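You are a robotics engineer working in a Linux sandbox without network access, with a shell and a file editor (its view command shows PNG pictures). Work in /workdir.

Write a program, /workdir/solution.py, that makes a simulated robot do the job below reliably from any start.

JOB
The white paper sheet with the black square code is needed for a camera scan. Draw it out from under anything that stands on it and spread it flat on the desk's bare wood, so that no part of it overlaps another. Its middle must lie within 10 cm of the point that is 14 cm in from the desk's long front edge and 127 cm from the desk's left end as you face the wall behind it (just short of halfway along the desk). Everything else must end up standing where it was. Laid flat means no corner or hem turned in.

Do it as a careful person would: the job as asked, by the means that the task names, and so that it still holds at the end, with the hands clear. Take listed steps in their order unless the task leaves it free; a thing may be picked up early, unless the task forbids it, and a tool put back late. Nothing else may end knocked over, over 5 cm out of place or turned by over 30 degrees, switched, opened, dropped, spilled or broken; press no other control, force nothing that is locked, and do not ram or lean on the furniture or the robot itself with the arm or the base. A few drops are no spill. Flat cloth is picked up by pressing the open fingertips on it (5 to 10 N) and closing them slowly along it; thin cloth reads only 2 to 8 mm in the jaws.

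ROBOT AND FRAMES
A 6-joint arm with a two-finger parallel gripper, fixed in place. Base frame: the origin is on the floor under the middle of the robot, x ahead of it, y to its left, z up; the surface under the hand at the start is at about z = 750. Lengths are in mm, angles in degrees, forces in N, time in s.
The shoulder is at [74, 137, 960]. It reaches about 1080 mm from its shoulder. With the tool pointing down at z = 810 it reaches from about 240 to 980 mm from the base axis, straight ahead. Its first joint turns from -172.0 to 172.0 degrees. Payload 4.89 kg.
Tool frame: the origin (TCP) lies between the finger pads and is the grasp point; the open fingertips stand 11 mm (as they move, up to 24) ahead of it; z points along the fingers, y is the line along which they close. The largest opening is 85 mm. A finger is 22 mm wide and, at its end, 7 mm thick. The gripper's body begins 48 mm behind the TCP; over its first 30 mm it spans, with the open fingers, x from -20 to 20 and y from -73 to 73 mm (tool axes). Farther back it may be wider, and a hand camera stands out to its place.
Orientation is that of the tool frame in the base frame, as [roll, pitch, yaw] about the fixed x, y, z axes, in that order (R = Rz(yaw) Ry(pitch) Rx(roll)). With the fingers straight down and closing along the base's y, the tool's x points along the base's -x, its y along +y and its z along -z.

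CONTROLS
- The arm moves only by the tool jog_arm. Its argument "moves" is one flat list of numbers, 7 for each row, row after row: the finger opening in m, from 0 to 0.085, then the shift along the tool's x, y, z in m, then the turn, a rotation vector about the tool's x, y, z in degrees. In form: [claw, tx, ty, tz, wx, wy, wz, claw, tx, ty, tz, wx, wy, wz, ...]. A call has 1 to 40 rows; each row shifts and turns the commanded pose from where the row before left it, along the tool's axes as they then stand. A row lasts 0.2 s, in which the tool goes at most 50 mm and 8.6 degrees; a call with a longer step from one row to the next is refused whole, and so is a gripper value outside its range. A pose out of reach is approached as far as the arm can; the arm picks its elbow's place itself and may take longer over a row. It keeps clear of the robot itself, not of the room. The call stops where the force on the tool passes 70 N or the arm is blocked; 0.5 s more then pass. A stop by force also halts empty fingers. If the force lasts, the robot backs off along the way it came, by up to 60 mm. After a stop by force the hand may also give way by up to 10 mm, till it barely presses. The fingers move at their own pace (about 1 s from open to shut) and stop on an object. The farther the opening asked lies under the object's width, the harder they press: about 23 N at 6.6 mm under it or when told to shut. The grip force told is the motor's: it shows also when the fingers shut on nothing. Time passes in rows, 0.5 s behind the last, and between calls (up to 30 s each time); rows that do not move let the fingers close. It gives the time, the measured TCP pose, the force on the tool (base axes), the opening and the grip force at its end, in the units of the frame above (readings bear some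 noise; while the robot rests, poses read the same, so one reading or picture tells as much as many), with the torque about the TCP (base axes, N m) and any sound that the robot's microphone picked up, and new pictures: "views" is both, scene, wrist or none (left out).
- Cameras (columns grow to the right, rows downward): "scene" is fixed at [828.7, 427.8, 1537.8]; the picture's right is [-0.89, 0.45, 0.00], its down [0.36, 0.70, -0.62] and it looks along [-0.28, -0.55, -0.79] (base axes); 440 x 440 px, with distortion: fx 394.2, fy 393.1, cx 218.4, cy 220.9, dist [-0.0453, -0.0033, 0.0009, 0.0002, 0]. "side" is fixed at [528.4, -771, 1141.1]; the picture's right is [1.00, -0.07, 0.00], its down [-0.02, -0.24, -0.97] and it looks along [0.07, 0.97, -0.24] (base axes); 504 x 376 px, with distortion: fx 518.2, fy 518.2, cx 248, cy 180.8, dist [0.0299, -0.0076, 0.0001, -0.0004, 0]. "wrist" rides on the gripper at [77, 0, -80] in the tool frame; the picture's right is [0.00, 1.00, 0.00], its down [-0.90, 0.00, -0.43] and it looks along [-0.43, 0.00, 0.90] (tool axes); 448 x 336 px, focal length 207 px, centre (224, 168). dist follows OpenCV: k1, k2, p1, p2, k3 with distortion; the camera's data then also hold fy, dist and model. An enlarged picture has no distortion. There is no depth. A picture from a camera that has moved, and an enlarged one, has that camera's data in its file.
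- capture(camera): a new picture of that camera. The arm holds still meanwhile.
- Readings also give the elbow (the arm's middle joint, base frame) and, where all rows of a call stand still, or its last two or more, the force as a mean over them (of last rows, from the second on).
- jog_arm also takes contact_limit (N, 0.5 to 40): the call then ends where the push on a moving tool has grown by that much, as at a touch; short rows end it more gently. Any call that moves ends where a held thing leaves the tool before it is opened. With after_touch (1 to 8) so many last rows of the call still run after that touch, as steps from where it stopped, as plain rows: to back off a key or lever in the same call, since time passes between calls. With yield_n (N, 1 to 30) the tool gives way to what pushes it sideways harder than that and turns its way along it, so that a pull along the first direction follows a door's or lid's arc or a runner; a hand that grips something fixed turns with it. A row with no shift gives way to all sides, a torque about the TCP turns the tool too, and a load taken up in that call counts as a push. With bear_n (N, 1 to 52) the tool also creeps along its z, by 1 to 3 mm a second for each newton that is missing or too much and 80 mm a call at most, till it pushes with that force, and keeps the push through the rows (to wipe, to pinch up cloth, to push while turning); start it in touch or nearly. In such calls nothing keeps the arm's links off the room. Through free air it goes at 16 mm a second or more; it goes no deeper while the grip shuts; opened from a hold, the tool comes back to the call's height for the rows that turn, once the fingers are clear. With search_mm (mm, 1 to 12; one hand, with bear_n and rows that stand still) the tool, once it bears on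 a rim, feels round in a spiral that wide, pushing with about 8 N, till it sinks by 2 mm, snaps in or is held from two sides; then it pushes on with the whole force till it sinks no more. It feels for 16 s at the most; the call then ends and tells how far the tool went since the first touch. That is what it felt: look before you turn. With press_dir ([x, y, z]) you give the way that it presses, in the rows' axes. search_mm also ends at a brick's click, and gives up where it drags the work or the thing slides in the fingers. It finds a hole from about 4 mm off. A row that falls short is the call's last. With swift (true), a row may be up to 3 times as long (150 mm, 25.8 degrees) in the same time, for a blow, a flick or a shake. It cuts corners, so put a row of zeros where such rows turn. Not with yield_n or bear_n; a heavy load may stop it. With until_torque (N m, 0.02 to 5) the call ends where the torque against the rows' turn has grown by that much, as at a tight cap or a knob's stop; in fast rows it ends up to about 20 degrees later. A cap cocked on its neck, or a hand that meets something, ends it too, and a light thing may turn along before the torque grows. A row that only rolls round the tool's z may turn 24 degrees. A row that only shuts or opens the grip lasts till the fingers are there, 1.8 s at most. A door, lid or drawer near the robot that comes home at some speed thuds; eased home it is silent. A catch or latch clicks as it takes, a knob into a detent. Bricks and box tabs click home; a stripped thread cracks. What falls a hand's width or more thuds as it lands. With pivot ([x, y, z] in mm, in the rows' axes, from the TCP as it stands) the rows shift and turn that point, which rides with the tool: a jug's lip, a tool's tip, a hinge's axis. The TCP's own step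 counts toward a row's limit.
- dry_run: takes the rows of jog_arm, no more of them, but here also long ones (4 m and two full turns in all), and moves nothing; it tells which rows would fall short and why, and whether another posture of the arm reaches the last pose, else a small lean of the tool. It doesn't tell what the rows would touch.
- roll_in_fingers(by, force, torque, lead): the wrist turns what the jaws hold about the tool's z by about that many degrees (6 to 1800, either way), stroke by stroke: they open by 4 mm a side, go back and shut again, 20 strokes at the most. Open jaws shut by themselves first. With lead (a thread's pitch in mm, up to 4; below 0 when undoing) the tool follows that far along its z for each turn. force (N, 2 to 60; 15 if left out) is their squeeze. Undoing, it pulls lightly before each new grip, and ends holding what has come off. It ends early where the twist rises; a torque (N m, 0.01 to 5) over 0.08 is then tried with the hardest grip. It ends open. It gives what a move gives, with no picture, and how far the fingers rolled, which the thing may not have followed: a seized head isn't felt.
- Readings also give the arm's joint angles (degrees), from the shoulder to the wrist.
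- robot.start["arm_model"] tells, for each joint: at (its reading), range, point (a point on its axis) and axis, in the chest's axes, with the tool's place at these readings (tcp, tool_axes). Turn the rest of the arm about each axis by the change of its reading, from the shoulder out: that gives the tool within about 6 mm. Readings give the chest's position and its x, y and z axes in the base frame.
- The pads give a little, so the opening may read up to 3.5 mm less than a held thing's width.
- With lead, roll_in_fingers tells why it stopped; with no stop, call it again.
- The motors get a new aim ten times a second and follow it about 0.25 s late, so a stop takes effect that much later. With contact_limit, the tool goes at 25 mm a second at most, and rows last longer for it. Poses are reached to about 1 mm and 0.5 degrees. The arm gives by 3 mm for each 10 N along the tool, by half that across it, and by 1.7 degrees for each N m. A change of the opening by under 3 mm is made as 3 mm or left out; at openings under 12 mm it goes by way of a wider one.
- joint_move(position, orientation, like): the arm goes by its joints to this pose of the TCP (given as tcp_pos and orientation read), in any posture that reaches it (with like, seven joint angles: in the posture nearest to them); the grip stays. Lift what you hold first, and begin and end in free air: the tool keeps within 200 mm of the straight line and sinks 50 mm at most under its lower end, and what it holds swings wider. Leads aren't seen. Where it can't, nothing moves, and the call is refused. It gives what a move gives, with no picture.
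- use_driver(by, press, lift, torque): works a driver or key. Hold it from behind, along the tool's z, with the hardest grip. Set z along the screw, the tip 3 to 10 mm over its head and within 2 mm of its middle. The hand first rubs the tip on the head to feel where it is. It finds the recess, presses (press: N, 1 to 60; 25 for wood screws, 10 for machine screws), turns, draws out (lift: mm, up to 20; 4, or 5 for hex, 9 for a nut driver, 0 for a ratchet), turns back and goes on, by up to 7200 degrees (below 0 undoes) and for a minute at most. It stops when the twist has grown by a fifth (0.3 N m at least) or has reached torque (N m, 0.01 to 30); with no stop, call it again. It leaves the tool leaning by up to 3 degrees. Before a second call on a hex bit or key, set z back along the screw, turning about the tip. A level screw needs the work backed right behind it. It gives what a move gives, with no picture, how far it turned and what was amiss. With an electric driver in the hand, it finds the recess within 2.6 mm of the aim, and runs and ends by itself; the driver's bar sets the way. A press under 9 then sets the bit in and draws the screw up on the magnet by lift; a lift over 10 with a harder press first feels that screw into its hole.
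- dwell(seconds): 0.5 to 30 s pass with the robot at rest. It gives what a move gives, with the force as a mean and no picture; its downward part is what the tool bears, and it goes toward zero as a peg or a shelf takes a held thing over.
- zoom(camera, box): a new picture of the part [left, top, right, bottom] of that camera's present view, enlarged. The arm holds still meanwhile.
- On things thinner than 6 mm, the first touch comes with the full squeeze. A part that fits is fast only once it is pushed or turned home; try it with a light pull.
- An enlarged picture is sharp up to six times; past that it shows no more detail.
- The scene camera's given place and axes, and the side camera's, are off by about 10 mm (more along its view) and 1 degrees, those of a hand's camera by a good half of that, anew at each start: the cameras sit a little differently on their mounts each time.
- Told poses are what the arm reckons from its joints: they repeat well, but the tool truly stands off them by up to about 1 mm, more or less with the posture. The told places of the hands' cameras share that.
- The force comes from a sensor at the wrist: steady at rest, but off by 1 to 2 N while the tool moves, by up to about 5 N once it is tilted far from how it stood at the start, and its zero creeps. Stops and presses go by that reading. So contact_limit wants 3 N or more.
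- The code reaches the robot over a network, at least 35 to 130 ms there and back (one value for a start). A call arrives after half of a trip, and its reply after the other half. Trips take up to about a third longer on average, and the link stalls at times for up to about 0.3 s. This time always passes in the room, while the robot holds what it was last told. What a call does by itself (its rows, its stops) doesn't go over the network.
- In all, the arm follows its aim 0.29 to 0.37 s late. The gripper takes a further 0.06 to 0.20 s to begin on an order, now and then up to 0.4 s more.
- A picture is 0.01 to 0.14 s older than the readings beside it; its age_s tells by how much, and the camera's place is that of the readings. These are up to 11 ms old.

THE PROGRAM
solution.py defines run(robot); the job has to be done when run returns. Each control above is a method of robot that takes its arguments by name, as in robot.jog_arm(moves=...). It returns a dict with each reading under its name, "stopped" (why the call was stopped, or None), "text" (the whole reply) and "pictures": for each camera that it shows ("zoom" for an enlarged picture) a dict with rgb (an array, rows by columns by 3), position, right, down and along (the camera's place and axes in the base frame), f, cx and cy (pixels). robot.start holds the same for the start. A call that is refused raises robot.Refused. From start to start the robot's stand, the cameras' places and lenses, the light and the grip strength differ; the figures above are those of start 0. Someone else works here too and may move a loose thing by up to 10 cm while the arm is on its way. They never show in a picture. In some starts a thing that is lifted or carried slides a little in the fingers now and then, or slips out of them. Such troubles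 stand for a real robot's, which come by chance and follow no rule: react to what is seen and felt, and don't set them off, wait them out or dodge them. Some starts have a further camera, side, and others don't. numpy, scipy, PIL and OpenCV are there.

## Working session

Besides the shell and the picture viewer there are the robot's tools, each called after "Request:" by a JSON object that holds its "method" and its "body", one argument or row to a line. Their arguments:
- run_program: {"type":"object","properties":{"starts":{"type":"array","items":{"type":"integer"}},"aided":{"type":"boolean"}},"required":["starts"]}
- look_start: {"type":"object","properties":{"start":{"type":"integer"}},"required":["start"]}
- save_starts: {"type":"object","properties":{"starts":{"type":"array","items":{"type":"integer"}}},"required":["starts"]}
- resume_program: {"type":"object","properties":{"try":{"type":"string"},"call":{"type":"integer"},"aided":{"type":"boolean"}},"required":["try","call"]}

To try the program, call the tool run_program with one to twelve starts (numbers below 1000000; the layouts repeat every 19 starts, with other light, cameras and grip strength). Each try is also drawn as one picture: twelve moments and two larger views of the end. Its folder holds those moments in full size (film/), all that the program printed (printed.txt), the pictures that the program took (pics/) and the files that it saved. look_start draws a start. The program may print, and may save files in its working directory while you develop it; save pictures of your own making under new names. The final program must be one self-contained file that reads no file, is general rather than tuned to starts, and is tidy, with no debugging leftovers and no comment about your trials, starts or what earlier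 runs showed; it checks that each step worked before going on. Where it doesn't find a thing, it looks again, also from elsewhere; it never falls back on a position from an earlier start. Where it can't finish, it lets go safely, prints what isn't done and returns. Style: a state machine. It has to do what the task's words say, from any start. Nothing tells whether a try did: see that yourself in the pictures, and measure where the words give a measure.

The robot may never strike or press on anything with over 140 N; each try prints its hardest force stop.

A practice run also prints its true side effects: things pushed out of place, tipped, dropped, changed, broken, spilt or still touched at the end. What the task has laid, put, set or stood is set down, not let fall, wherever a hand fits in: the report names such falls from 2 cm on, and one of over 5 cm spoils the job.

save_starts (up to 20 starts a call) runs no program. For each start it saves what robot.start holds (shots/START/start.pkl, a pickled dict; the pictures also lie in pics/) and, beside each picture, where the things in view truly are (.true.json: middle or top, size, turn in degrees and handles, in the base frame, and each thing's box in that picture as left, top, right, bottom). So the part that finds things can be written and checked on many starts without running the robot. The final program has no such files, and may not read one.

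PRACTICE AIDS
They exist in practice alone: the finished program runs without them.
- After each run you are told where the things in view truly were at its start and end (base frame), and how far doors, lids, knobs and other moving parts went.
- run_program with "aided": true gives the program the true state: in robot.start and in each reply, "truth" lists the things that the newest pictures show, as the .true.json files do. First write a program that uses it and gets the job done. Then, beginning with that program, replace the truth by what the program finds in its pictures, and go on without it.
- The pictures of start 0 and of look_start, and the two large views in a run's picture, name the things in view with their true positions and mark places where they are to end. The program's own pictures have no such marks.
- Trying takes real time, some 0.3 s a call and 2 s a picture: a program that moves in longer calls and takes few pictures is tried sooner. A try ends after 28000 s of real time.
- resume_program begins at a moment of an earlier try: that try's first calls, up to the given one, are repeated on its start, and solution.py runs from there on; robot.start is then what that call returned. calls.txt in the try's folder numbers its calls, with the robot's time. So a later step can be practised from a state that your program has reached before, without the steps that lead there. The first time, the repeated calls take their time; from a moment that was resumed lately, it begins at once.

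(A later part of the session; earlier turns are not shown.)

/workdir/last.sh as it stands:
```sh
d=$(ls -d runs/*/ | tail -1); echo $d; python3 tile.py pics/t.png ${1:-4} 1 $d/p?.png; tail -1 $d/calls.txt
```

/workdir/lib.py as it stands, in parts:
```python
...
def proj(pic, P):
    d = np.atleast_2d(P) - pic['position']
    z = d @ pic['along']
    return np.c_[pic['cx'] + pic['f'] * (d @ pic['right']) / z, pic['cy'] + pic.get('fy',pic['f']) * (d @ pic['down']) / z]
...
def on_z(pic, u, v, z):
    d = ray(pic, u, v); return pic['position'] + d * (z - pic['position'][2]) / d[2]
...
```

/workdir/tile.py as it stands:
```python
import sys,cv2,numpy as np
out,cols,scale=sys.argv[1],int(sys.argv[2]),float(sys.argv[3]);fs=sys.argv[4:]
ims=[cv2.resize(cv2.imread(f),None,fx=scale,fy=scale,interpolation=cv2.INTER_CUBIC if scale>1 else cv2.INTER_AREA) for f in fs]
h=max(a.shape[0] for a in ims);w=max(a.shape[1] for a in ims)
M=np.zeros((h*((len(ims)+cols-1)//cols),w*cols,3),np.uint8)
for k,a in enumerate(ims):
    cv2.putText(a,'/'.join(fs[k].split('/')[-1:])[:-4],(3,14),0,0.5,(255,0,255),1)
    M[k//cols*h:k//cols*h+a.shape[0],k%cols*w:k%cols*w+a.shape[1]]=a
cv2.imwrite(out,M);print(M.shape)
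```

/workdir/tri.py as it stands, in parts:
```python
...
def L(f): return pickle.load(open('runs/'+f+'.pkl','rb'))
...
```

Request:
{"method": "resume_program", "body": {
  "try": "runs/009_start0",
  "call": 27,
  "aided": true
}}

```text
start 0: the program ran to its end; ended at 71 s after 19 calls; force stops 0; side effects: phone was pushed out of place; picture: runs/012_start0/film.png
truly, at the start (base frame, mm): marker sheet middle [917.0, 63.0, 753.0], its own corners [[877.0, 240.0, 753.0], [763.0, -34.0, 753.0], [957.0, -115.0, 753.0], [1071.0, 159.0, 754.0]], 100% lying open; desk front strip top [600.0, -320.0, 750.0], turned -90.0 degrees; lock nut middle [857.0, -106.0, 877.0], turned -90.0 degrees; aisle side propeller middle [851.0, -90.0, 870.0], turned -90.0 degrees; aisle side small motor middle [857.0, -106.0, 857.0], turned to 0.0 degrees (shut 0.0, open 360.0); propeller nut middle [659.0, 397.0, 907.0], turned -90.0 degrees; aisle side heavy motor middle [659.0, 397.0, 860.0], turned to -0.0 degrees (shut 0.0, open 360.0); phone middle [930.0, 24.0, 828.0], turned -93.0 degrees; inner whip aerial middle [962.0, 131.0, 875.0], turned to -0.0 degrees (shut 0.0, open 75.0); outer whip aerial middle [961.0, 207.0, 877.0], turned to -0.0 degrees (shut 0.0, open 75.0); video receiver middle [938.0, 172.0, 793.0], turned -89.0 degrees; usb stick middle [844.0, 294.0, 758.0], turned -4.0 degrees; phone stand middle [965.0, 22.0, 784.0], turned to 44.0 degrees (shut 0.0, open 44.0); propeller nut middle [1035.0, 64.0, 911.0], turned -90.0 degrees; inner heavy motor middle [1035.0, 64.0, 864.0], turned to -0.0 degrees (shut 0.0, open 360.0); cream flight battery middle [984.0, -91.0, 881.0], turned -90.0 degrees
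truly, at the end (base frame, mm): marker sheet middle [779.0, 62.0, 752.0], its own corners [[792.0, 243.0, 753.0], [604.0, 14.0, 750.0], [766.0, -119.0, 752.0], [954.0, 111.0, 753.0]], 100% lying open; desk front strip top [600.0, -320.0, 750.0], turned -90.0 degrees; inner whip aerial middle [843.0, 115.0, 875.0], turned to -0.1 degrees (shut 0.0, open 75.0); outer whip aerial middle [863.0, 189.0, 877.0], turned to -0.1 degrees (shut 0.0, open 75.0); receiver power button middle [816.0, 101.0, 825.0], slid to -0.0 (shut 0.0, open 1.0); propeller nut middle [1034.0, 64.0, 911.0], turned -90.0 degrees; receiver search button middle [812.0, 102.0, 811.0], slid to -0.0 (shut 0.0, open 1.0); lock nut middle [856.0, -106.0, 877.0], turned -90.0 degrees; aisle side propeller middle [850.0, -90.0, 870.0], turned -90.0 degrees; receiver band button middle [808.0, 103.0, 798.0], slid to -0.0 (shut 0.0, open 1.0); aisle side small motor middle [856.0, -106.0, 857.0], turned to -0.0 degrees (shut 0.0, open 360.0); inner heavy motor middle [1034.0, 64.0, 864.0], turned to 0.0 degrees (shut 0.0, open 360.0); receiver channel button middle [804.0, 104.0, 784.0], slid to -0.0 (shut 0.0, open 1.0); video receiver middle [831.0, 161.0, 793.0], turned -105.0 degrees; receiver record button middle [800.0, 105.0, 771.0], slid to -0.0 (shut 0.0, open 1.0); black jumper wire middle [870.0, 49.0, 754.0]
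truly, parts that move: aisle side small motor turns from 0 (shut) to 360 (open) degrees: 0 at the start, 0 to 0 on the way, -0 at the end; aisle side heavy motor turns from 0 (shut) to 360 (open) degrees: -0 at the start, -0 to -0 on the way, -0 at the end; inner whip aerial turns from 0 (shut) to 75 (open) degrees: -0 at the start, -0.1 to -0 on the way, -0.1 at the end; outer whip aerial turns from 0 (shut) to 75 (open) degrees: -0 at the start, -0.1 to -0 on the way, -0.1 at the end; phone stand turns from 0 (shut) to 44 (open) degrees: 44 at the start, 44 to 44 on the way, 44 at the end; inner heavy motor turns from 0 (shut) to 360 (open) degrees: -0 at the start, -0 to -0 on the way, 0 at the end; receiver power button slides from 0 (shut) to 1 (open) mm: -0 at the start, -0 to -0 on the way, -0 at the end; receiver search button slides from 0 (shut) to 1 (open) mm: -0 at the start, -0 to -0 on the way, -0 at the end
01, -0.03] op 0.0 16.9
go 54.7 [758.2, 72.8, 801.3] [179.5, 0.0, -179.5] F [0.5, 0.0, -0.5] M [-0.02, 0.09, -0.01] op 0.0 16.5
STOP stopped in row 8: the force on the tool changed by as much as was asked; the commanded pose now lies on the row's line, as far along as the tool got
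go 56.9 [758.1, 72.3, 774.6] [179.6, -0.1, -179.6] F [0.1, -0.3, 1.5] M [0.04, 0.01, -0.02] op 0.0 16.9
grip 58.3 [758.3, 72.3, 774.5] [179.6, 0.0, -179.6] F [-3.2, -0.2, 11.8] M [0.04, 0.05, -0.02] op 0.0 16.6
 60.9 [735.1, 71.8, 774.6] [179.6, 0.4, -179.6] F [4.5, 0.3, 10.3] M [0.01, 0.0, -0.05] op 0.0 16.6
   T marker sheet {'centre': [829.0, 69.0, 753.0], 'top_z': 757.0, 'own_corners': [[829.0, 251.0, 753.0], [659.0, 8.0, 757.0], [830.0, -112.0, 753.0], [1001.0, 131.0, 753.0]], 'lies_open': 1.0}
   T video receiver {'centre': [874.0, 172.0, 793.0], 'yaw': -101.0, 'tilt': 73}
   T black jumper wire {'centre': [921.0, 63.0, 754.0], 'top_z': 754.0}
 63.4 [711.1, 72.1, 774.4] [179.8, 0.4, -179.8] F [5.4, 0.8, 13.7] M [0.02, 0.06, -0.07] op 0.0 16.5
   T marker sheet {'centre': [805.0, 66.0, 753.0], 'top_z': 760.0, 'own_corners': [[811.0, 248.0, 753.0], [632.0, 11.0, 755.0], [799.0, -116.0, 753.0], [979.0, 120.0, 753.0]], 'lies_open': 1.0}
   T video receiver {'centre': [854.0, 166.0, 793.0], 'yaw': -103.0, 'tilt': 73}
   T black jumper wire {'centre': [896.0, 56.0, 754.0], 'top_z': 754.0}
 66.0 [685.4, 71.5, 774.7] [179.8, 0.4, -179.8] F [4.6, -0.1, 12.1] M [0.09, -0.01, -0.04] op 0.0 16.7
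   T marker sheet {'centre': [780.0, 62.0, 753.0], 'top_z': 759.0, 'own_corners': [[792.0, 244.0, 753.0], [605.0, 13.0, 755.0], [767.0, -119.0, 752.0], [955.0, 111.0, 753.0]], 'lies_open': 1.0}
   T video receiver {'centre': [832.0, 161.0, 793.0], 'yaw': -105.0, 'tilt': 73}
   T black jumper wire {'centre': [870.0, 50.0, 754.0], 'top_z': 754.0}
go 67.0 [682.6, 71.7, 798.2] [-179.9, -0.2, -179.8] F [-0.2, -0.1, -0.2] M [0.0, -0.03, 0.0] op 0.0 16.8
go 69.0 [720.4, 59.6, 999.7] [179.9, -5.0, 179.9] F [-0.6, 0.1, -0.4] M [0.0, -0.07, -0.01] op 85.1 0.0
go 70.7 [860.8, 60.2, 999.8] [179.9, -10.4, 179.9] F [-1.1, -0.6, -0.2] M [0.09, -0.16, -0.01] op 85.1 0.0
   T marker sheet {'centre': [779.0, 62.0, 752.0], 'top_z': 754.0, 'own_corners': [[792.0, 243.0, 753.0], [604.0, 14.0, 750.0], [766.0, -119.0, 752.0], [954.0, 111.0, 753.0]], 'lies_open': 1.0}
   T video receiver {'centre': [831.0, 161.0, 793.0], 'yaw': -105.0, 'tilt': 73}
   T black jumper wire {'centre': [870.0, 49.0, 754.0], 'top_z': 754.0}
```

```bash
cd /workdir; sh last.sh 4;  head -14 $(ls -d runs/*/ | tail -1)/printed.txt | cut -c1-200
```

```text
runs/012_start0/
(336, 1792, 3)
46 70.9 s zoom
go 42.8 [858.8, 108.2, 800.4] [-179.9, 0.2, -179.9] F [0.4, -0.4, 0.1] M [0.05, 0.06, 0.0] op 0.0 16.9
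STOP stopped in row 8: the force on the tool changed by as much as was asked; the commanded pose now lies on the row's line, as far along as the tool got
go 44.9 [858.7, 108.3, 777.7] [-179.9, 0.3, -179.9] F [0.3, 0.1, 0.8] M [0.0, 0.05, 0.0] op 0.0 16.6
grip 46.3 [859.1, 108.4, 777.5] [-179.9, 0.4, -179.9] F [-5.6, 0.0, 22.6] M [0.02, 0.28, -0.01] op 0.0 16.3
 49.2 [835.5, 118.3, 777.3] [-179.7, 1.6, 179.9] F [12.9, -3.7, 21.3] M [0.02, -0.04, -0.04] op 0.0 16.7
   T marker sheet {'centre': [891.0, 67.0, 753.0], 'top_z': 757.0, 'own_corners': [[865.0, 247.0, 757.0], [730.0, -17.0, 751.0], [917.0, -113.0, 753.0], [1052.0, 152.0, 754.0]], 'lies_open': 1.0}
   T video receiver {'centre': [921.0, 175.0, 793.0], 'yaw': -93.0, 'tilt': 73}
   T black jumper wire {'centre': [981.0, 74.0, 754.0], 'top_z': 754.0}
 52.4 [802.4, 130.8, 777.4] [-179.7, 1.4, 179.9] F [10.4, -4.9, 22.5] M [-0.03, 0.05, -0.03] op 0.0 16.1
   T marker sheet {'centre': [853.0, 74.0, 753.0], 'top_z': 755.0, 'own_corners': [[843.0, 256.0, 753.0], [686.0, 4.0, 750.0], [864.0, -107.0, 753.0], [1021.0, 145.0, 753.0]], 'lies_open': 1.0}
   T video receiver {'centre': [892.0, 179.0, 793.0], 'yaw': -98.0, 'tilt': 73}
   T black jumper wire {'centre': [944.0, 73.0, 754.0], 'top_z': 754.0}
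go 53.4 [797.3, 132.6, 793.3] [179.8, -1.1, 179.9] F [-0.1, -0.3, -0.5] M [0.05, -0.01, -0.03] op 0.0 16.9
go 54.7 [758.2, 72.8, 801.3] [179.5, 0.0, -179.5] F [0.5, 0.0, -0.5] M [-0.02, 0.09, -0.01] op 0.0 16.5
```

View /workdir/pics/t.png

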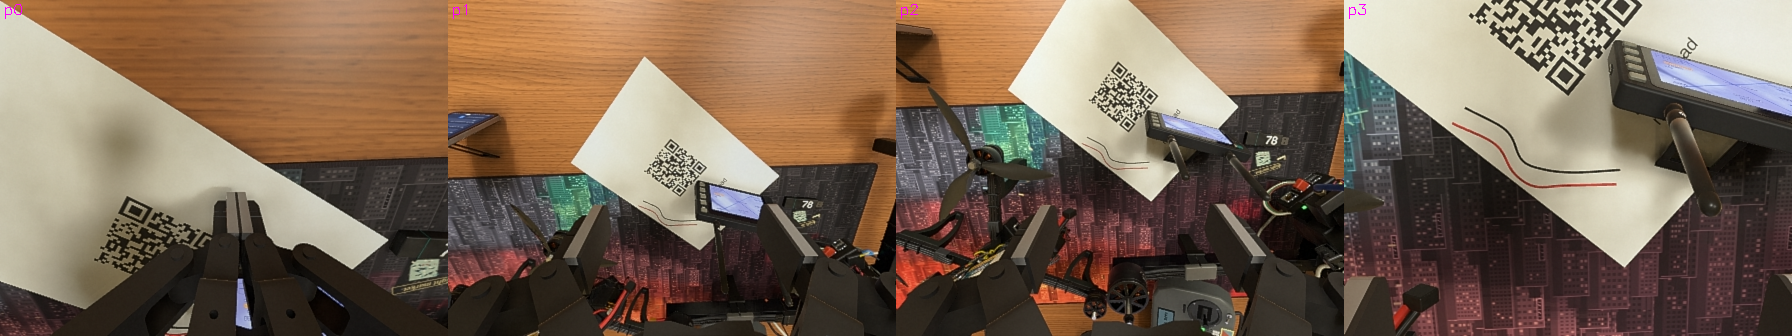

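```bash
cd /workdir && ls && cat lib.py && cat body.py && cat mk.sh last.sh tile.py tri.py && ls runs
```

```text
body.py
last.sh
lib.py
mk.sh
mont.py
pics
runs
shots
solution.py
start0
tile.py
tri.py
import numpy as np, cv2, pickle
from scipy.spatial.transform import Rotation as Rot
def Rm(r): return Rot.from_euler('xyz', r, degrees=True).as_matrix()
DOWN = np.diag([-1.0, 1.0, -1.0])
def rz(a): return Rot.from_euler('z', a, degrees=True).as_matrix()
def ry(a): return Rot.from_euler('y', a, degrees=True).as_matrix()
def rx(a): return Rot.from_euler('x', a, degrees=True).as_matrix()
def att(yaw=0, lean=0, roll=0):
    "lean>0: fingers point forward (+x before yaw); roll about tool z"
    return rz(yaw) @ ry(-lean) @ DOWN @ rz(roll)
class Arm:
    def __init__(s, robot):
        s.r = robot; s.last = robot.start; s.claw = min(85, robot.start['opening']); s.n=0
        s.sync()
    def sync(s):
        s.p = np.array(s.last['tcp_pos'], float); s.R = Rm(s.last['orientation'])
    def rows(s, p, R, step=40, turn=8, claw=None, p0=None, R0=None):
        p0 = s.p if p0 is None else p0; R0 = s.R if R0 is None else R0
        rv = Rot.from_matrix(R0.T @ R).as_rotvec(degrees=True)
        n = int(max(1, np.ceil(np.linalg.norm(p - p0) / step), np.ceil(np.linalg.norm(rv) / turn)))
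        out = []; Rc = R0
        for i in range(n):
            out.append([(s.claw if claw is None else claw) / 1000, *(Rc.T @ (p - p0) / n / 1000), *(rv / n)])
            Rc = Rc @ Rot.from_rotvec(rv / n, degrees=True).as_matrix()
        return out
    def jog(s, rows, **k):
        for i in range(0, len(rows), 40):
            s.last = s.r.jog_arm(moves=[float(v) for r in rows[i:i+40] for v in r], **k)
            if s.last['stopped']: print('STOP', s.last['stopped']); break
        s.sync(); return s.last
    def go(s, p, R=None, step=40, turn=8, claw=None, **k):
        if claw is not None: s.claw = claw
        R = s.R if R is None else R
        r = s.jog(s.rows(np.array(p, float), R, step, turn), **k)
        s.log('go')
        return r
    def grip(s, claw, n=1, **k):
        s.claw = claw
        r = s.jog([[claw/1000,0,0,0,0,0,0]]*n, **k); s.log('grip'); return r
    def log(s, t=''):
        l = s.last; print(t, l['time'], l['tcp_pos'], l['orientation'], 'F', l['contact_force'], 'M', l['moment'], 'op', l['opening'], l['finger_force'])
    def shot(s, name, cam='wrist', box=None):
        if box is None: pic = s.r.capture(camera=cam)['pictures'][cam]
        else: pic = s.r.zoom(camera=cam, box=list(box))['pictures']['zoom']
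        pickle.dump(pic, open(name + '.pkl', 'wb'))
        cv2.imwrite(name + '.png', pic['rgb'][:, :, ::-1])
        return pic
    def look(s, eye, at, roll=0):
        "pose with the wrist camera at eye looking at point at"
        a = np.array(at, float) - eye; a /= np.linalg.norm(a)
        right = np.cross([0,0,1.], a); right /= np.linalg.norm(right)
        down = np.cross(a, right)
        C = np.c_[right, down, a] @ rz(roll)
        T = np.c_[[0,1,0],[-0.9027,0,-0.4303],[-0.4303,0,0.9027]]
        R = Rot.from_matrix(C @ T.T).as_matrix()
        return np.array(eye) - R @ [77,0,-80], R
def proj(pic, P):
    d = np.atleast_2d(P) - pic['position']
    z = d @ pic['along']
    return np.c_[pic['cx'] + pic['f'] * (d @ pic['right']) / z, pic['cy'] + pic.get('fy',pic['f']) * (d @ pic['down']) / z]
def box_at(pic, P, zoom):
    u, v = proj(pic, P)[0]; h, w = pic['rgb'].shape[:2]
    bw, bh = w / zoom, h / zoom
    l = np.clip(u - bw / 2, 0, w - bw); t = np.clip(v - bh / 2, 0, h - bh)
    return [int(l), int(t), int(l + bw), int(t + bh)]
def ray(pic, u, v):
    return pic['along'] + pic['right'] * (u - pic['cx']) / pic['f'] + pic['down'] * (v - pic['cy']) / pic.get('fy', pic['f'])
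def on_z(pic, u, v, z):
    d = ray(pic, u, v); return pic['position'] + d * (z - pic['position'][2]) / d[2]
def tru(r, names=('marker sheet', 'phone', 'video receiver', 'phone stand')):
    for t in r.get('truth', []):
        if t['name'] in names: print('   T', t['name'], {k: v for k, v in t.items() if k in ('centre', 'yaw', 'tilt', 'own_corners', 'now', 'lies_open', 'top_z')})
def eul(R): return [float(v) for v in Rot.from_matrix(R).as_euler('xyz', degrees=True)]
def jmove(a, p, R, like):
    a.last = a.r.joint_move(position=[float(v) for v in p], orientation=eul(R), like=like); a.sync(); a.log('jm'); print(a.last['joint angles'], a.last['stopped'])
def sidez(a, name, P, k=2, cam='side'):
    return a.shot(name, cam, box_at(a.r.start['pictures'][cam], np.array(P, float), k))
N=('marker sheet','video receiver','black jumper wire')
def stroke(a, p, ds, F):
    a.go([*p, 800], att(0), claw=0)
    a.go([*p, 755], contact_limit=4, step=5)
    a.grip(0, 3, bear_n=F)
    for d in ds:
        r = a.jog(a.rows(a.p + [*d, 0], a.R, step=3), bear_n=F, views='wrist'); a.log(); tru(r, N)
    a.go(a.p + [0, 0, 30], att(0))
def run(robot):
    a = Arm(robot)
    stroke(a, [858, 108], [[-30, 12], [-32, 13]], 22); a.shot('p0')
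    stroke(a, [758, 72], [[-25, 0], [-25, 0], [-25, 0]], 12)
    a.go([720, 60, 1000], att(0, -5), claw=85); pic = a.shot('p1')
    a.go([860, 60, 1000], att(0, -10)); pic = a.shot('p2')
    r = robot.zoom(camera='wrist', box=box_at(pic, np.array([880, 75, 753.]), 2.5)); tru(r, N); cv2.imwrite('p3.png', r['pictures']['zoom']['rgb'][..., ::-1])
cat lib.py ${1:-body.py} > solution.py
d=$(ls -d runs/*/ | tail -1); echo $d; python3 tile.py pics/t.png ${1:-4} 1 $d/p?.png; tail -1 $d/calls.txt
import sys,cv2,numpy as np
out,cols,scale=sys.argv[1],int(sys.argv[2]),float(sys.argv[3]);fs=sys.argv[4:]
ims=[cv2.resize(cv2.imread(f),None,fx=scale,fy=scale,interpolation=cv2.INTER_CUBIC if scale>1 else cv2.INTER_AREA) for f in fs]
h=max(a.shape[0] for a in ims);w=max(a.shape[1] for a in ims)
M=np.zeros((h*((len(ims)+cols-1)//cols),w*cols,3),np.uint8)
for k,a in enumerate(ims):
    cv2.putText(a,'/'.join(fs[k].split('/')[-1:])[:-4],(3,14),0,0.5,(255,0,255),1)
    M[k//cols*h:k//cols*h+a.shape[0],k%cols*w:k%cols*w+a.shape[1]]=a
cv2.imwrite(out,M);print(M.shape)
from lib import *
def L(f): return pickle.load(open('runs/'+f+'.pkl','rb'))
def tri(obs):
    A=np.zeros((3,3));b=np.zeros(3)
    for f,u,v in obs:
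        p=L(f);d=ray(p,u,v);d/=np.linalg.norm(d);M=np.eye(3)-np.outer(d,d);A+=M;b+=M@p['position']
    X=np.linalg.solve(A,b)
    return X.round(1),[ (proj(L(f),X)[0]-[u,v]).round(1).tolist() for f,u,v in obs]
002_start1
003_start0
004_start10
004_start5
004_start7
004_start8
005_start0
006_start0
007_start0
008_start0
009_start0
010_start0
011_start0
012_start0
```

View /workdir/start0/pics/000_scene.png

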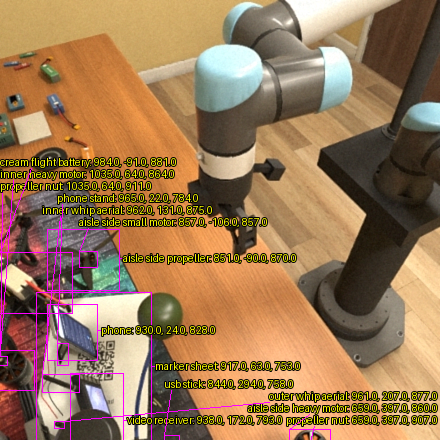

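View /workdir/start0/pics/000_wrist.png

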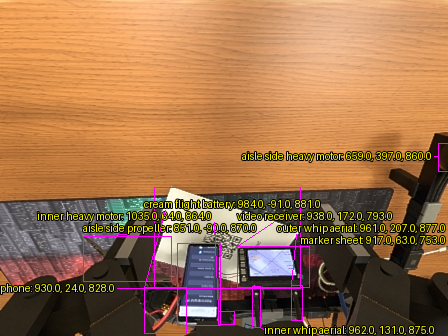

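```bash
cd /workdir && ls runs/009_start0 runs/012_start0 runs/003_start0 runs/007_start0 && python3 tile.py pics/t.png 3 1.3 runs/009_start0/p0.png runs/009_start0/p1.png runs/009_start0/p2.png runs/009_start0/p6.png runs/009_start0/p7.png runs/009_start0/p8.png && python3 tile.py pics/t2.png 2 1.6 runs/012_start0/p?.png; cat runs/012_start0/calls.txt | cut -c1-200
```

```text
runs/003_start0:
calls.txt
e0.pkl
e0.png
e1.pkl
e1.png
film
film.png
pics
printed.txt
solution.py
v0.pkl
v0.png
v0z.pkl
v0z.png
v1.pkl
v1.png
v1z.pkl
v1z.png
v2.pkl
v2.png
v2z.pkl
v2z.png
v3.pkl
v3.png
v3z.pkl
v3z.png
v4.pkl
v4.png
v4z.pkl
v4z.png

runs/007_start0:
a0.pkl
a0.png
a1.pkl
a1.png
a2.pkl
a2.png
a3.pkl
a3.png
a4.pkl
a4.png
a5.pkl
a5.png
a6.pkl
a6.png
a7.pkl
a7.png
a8.pkl
a8.png
a9.pkl
a9.png
b0.pkl
b0.png
b1.pkl
b1.png
calls.txt
film
film.png
pics
printed.txt
solution.py

runs/009_start0:
calls.txt
film
film.png
p0.pkl
p0.png
p1.pkl
p1.png
p2.pkl
p2.png
p3.pkl
p3.png
p4.pkl
p4.png
p5.pkl
p5.png
p6.pkl
p6.png
p7.pkl
p7.png
p8.pkl
p8.png
pics
printed.txt
solution.py

runs/012_start0:
calls.txt
film
film.png
p0.pkl
p0.png
p1.pkl
p1.png
p2.pkl
p2.png
p3.png
pics
printed.txt
solution.py
(874, 1746, 3)
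(1076, 1434, 3)
1 1.9 s jog_arm
2 5.8 s joint_move
3 7.6 s jog_arm
4 7.7 s capture
5 9.3 s jog_arm
6 9.4 s capture
7 11.0 s jog_arm
8 11.1 s capture
9 13.5 s jog_arm
10 13.6 s zoom
11 15.0 s jog_arm
12 16.2 s jog_arm
13 17.5 s jog_arm
14 19.3 s jog_arm
15 19.4 s zoom
16 23.2 s jog_arm
17 23.3 s zoom
18 27.1 s jog_arm
19 28.8 s jog_arm
20 30.2 s jog_arm
21 31.8 s jog_arm
22 31.9 s capture
23 34.1 s jog_arm
24 38.0 s joint_move
25 40.6 s jog_arm
26 40.7 s capture
27 40.8 s zoom
28 42.8 s jog_arm
29 44.9 s jog_arm
30 46.3 s jog_arm
31 49.2 s jog_arm
32 52.4 s jog_arm
33 53.4 s jog_arm
34 53.5 s capture
35 54.7 s jog_arm
36 56.9 s jog_arm
37 58.3 s jog_arm
38 60.9 s jog_arm
39 63.4 s jog_arm
40 66.0 s jog_arm
41 67.0 s jog_arm
42 69.0 s jog_arm
43 69.1 s capture
44 70.7 s jog_arm
45 70.8 s capture
46 70.9 s zoom
```

View /workdir/pics/t.png

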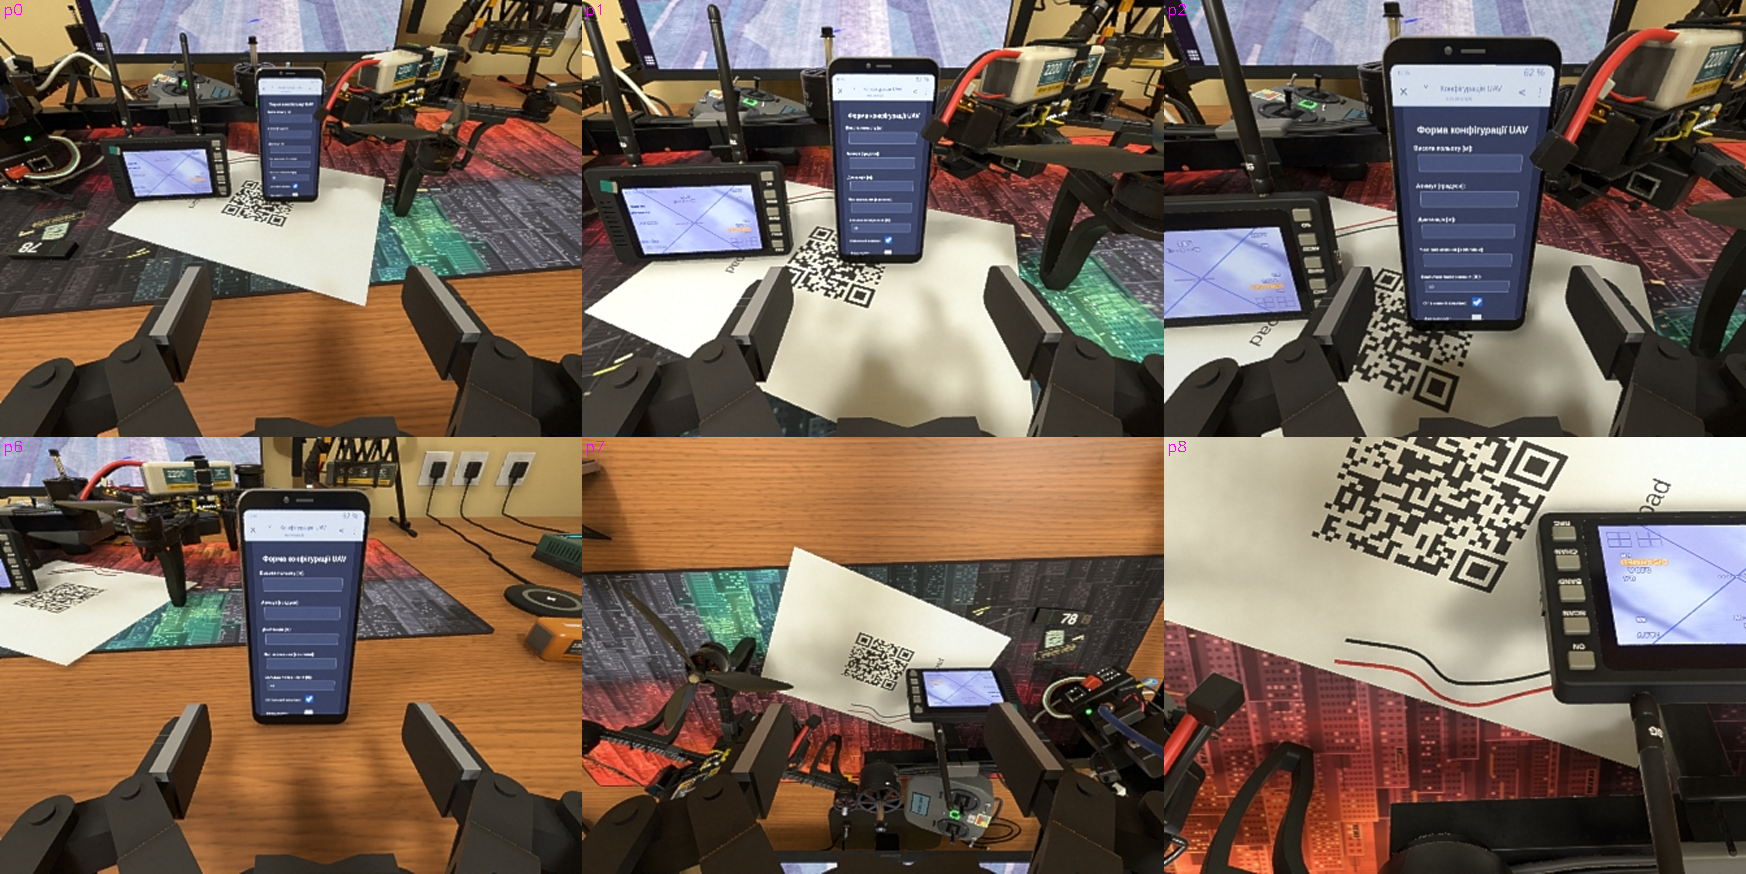

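View /workdir/pics/t2.png

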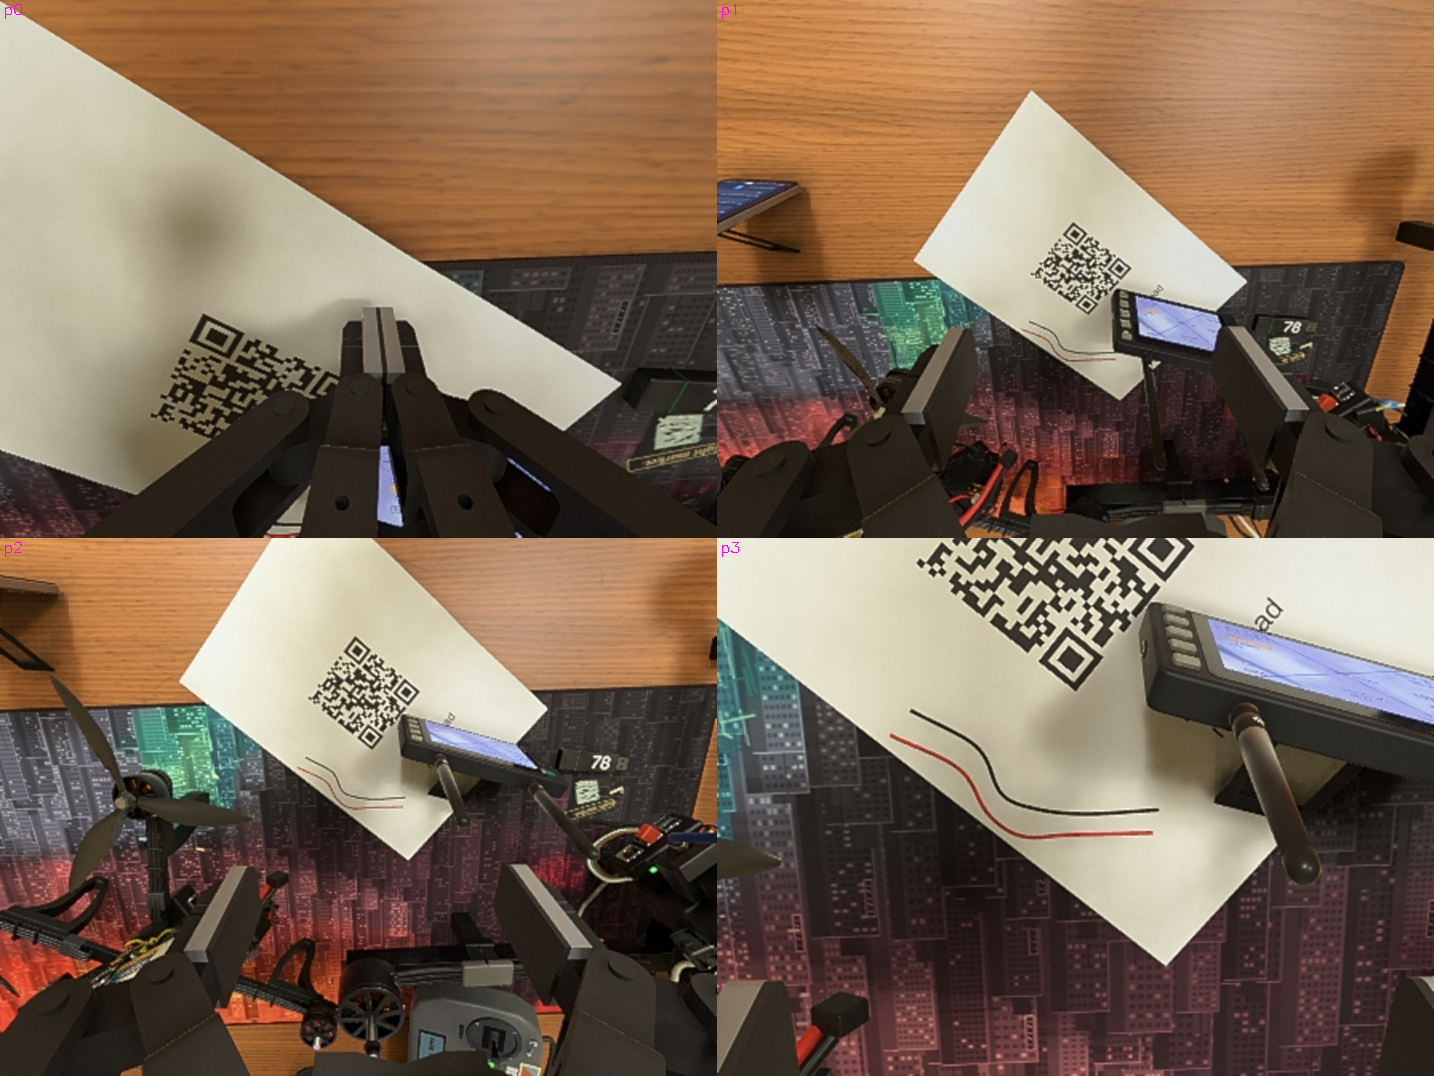

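```bash
cd /workdir && cat > /tmp/w.py <<'E'
import sys; sys.path.insert(0,'/workdir')
from tri import *
def ortho(pic,x0,x1,y0,y1,z=753,s=2):
    X,Y=np.meshgrid(np.arange(x1,x0,-1/s),np.arange(y1,y0,-1/s),indexing='ij')
    uv=proj(pic,np.c_[X.ravel(),Y.ravel(),np.full(X.size,z)]).astype(np.float32)
    return cv2.remap(pic['rgb'],uv[:,0].reshape(X.shape),uv[:,1].reshape(X.shape),cv2.INTER_CUBIC)
ims=[]
for f in ['009_start0/p8','009_start0/p7','012_start0/p2']:
    im=np.ascontiguousarray(ortho(L(f),750,1100,-150,300,s=1.4)[...,::-1])
    for x in range(750,1100,50): cv2.line(im,(0,int((1100-x)*1.4)),(9999,int((1100-x)*1.4)),(0,255,0),1); cv2.putText(im,str(x),(0,int((1100-x)*1.4)-2),0,.4,(255,0,255))
    for y in range(-150,300,50): cv2.line(im,(int((300-y)*1.4),0),(int((300-y)*1.4),9999),(0,255,0),1); cv2.putText(im,str(y),(int((300-y)*1.4),10),0,.4,(255,0,255))
    ims.append(im)
cv2.imwrite('pics/t.png',np.hstack(ims))
p=L('012_start0/p2')
for u,v in [(305,757),(335,785),(352,797),(405,798)]: print(on_z(p,u/1.6,(v-538)/1.6,754))
E
python3 /tmp/w.py; cat runs/012_start0/printed.txt | tail -20 | cut -c1-400; python3 - <<'E'
import json
t=json.load(open('/workdir/shots/0/pics/000_scene.true.json')) if False else None
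import glob
print(glob.glob('/workdir/shots/0/*'),glob.glob('/workdir/shots/0/pics/*'))
E
```

```text
[837.60293729   5.86288757 754.        ]
[866.5541395   35.72038961 754.        ]
[879.36926382  53.26863707 754.        ]
[880.52558359 108.80455373 754.        ]
go 56.9 [758.1, 72.3, 774.6] [179.6, -0.1, -179.6] F [0.1, -0.3, 1.5] M [0.04, 0.01, -0.02] op 0.0 16.9
grip 58.3 [758.3, 72.3, 774.5] [179.6, 0.0, -179.6] F [-3.2, -0.2, 11.8] M [0.04, 0.05, -0.02] op 0.0 16.6
 60.9 [735.1, 71.8, 774.6] [179.6, 0.4, -179.6] F [4.5, 0.3, 10.3] M [0.01, 0.0, -0.05] op 0.0 16.6
   T marker sheet {'centre': [829.0, 69.0, 753.0], 'top_z': 757.0, 'own_corners': [[829.0, 251.0, 753.0], [659.0, 8.0, 757.0], [830.0, -112.0, 753.0], [1001.0, 131.0, 753.0]], 'lies_open': 1.0}
   T video receiver {'centre': [874.0, 172.0, 793.0], 'yaw': -101.0, 'tilt': 73}
   T black jumper wire {'centre': [921.0, 63.0, 754.0], 'top_z': 754.0}
 63.4 [711.1, 72.1, 774.4] [179.8, 0.4, -179.8] F [5.4, 0.8, 13.7] M [0.02, 0.06, -0.07] op 0.0 16.5
   T marker sheet {'centre': [805.0, 66.0, 753.0], 'top_z': 760.0, 'own_corners': [[811.0, 248.0, 753.0], [632.0, 11.0, 755.0], [799.0, -116.0, 753.0], [979.0, 120.0, 753.0]], 'lies_open': 1.0}
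   T video receiver {'centre': [854.0, 166.0, 793.0], 'yaw': -103.0, 'tilt': 73}
   T black jumper wire {'centre': [896.0, 56.0, 754.0], 'top_z': 754.0}
 66.0 [685.4, 71.5, 774.7] [179.8, 0.4, -179.8] F [4.6, -0.1, 12.1] M [0.09, -0.01, -0.04] op 0.0 16.7
   T marker sheet {'centre': [780.0, 62.0, 753.0], 'top_z': 759.0, 'own_corners': [[792.0, 244.0, 753.0], [605.0, 13.0, 755.0], [767.0, -119.0, 752.0], [955.0, 111.0, 753.0]], 'lies_open': 1.0}
   T video receiver {'centre': [832.0, 161.0, 793.0], 'yaw': -105.0, 'tilt': 73}
   T black jumper wire {'centre': [870.0, 50.0, 754.0], 'top_z': 754.0}
go 67.0 [682.6, 71.7, 798.2] [-179.9, -0.2, -179.8] F [-0.2, -0.1, -0.2] M [0.0, -0.03, 0.0] op 0.0 16.8
go 69.0 [720.4, 59.6, 999.7] [179.9, -5.0, 179.9] F [-0.6, 0.1, -0.4] M [0.0, -0.07, -0.01] op 85.1 0.0
go 70.7 [860.8, 60.2, 999.8] [179.9, -10.4, 179.9] F [-1.1, -0.6, -0.2] M [0.09, -0.16, -0.01] op 85.1 0.0
   T marker sheet {'centre': [779.0, 62.0, 752.0], 'top_z': 754.0, 'own_corners': [[792.0, 243.0, 753.0], [604.0, 14.0, 750.0], [766.0, -119.0, 752.0], [954.0, 111.0, 753.0]], 'lies_open': 1.0}
   T video receiver {'centre': [831.0, 161.0, 793.0], 'yaw': -105.0, 'tilt': 73}
   T black jumper wire {'centre': [870.0, 49.0, 754.0], 'top_z': 754.0}
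['/workdir/shots/0/start.pkl', '/workdir/shots/0/pics'] ['/workdir/shots/0/pics/000_wrist.true.json', '/workdir/shots/0/pics/000_scene.png', '/workdir/shots/0/pics/000_side.true.json', '/workdir/shots/0/pics/000_wrist.json', '/workdir/shots/0/pics/000_scene.json', '/workdir/shots/0/pics/000_scene.true.json', '/workdir/shots/0/pics/000_wrist.png', '/workdir/shots/0/pics/000_side.json', '/workdir/shots/0/pics/000_side.png']
```

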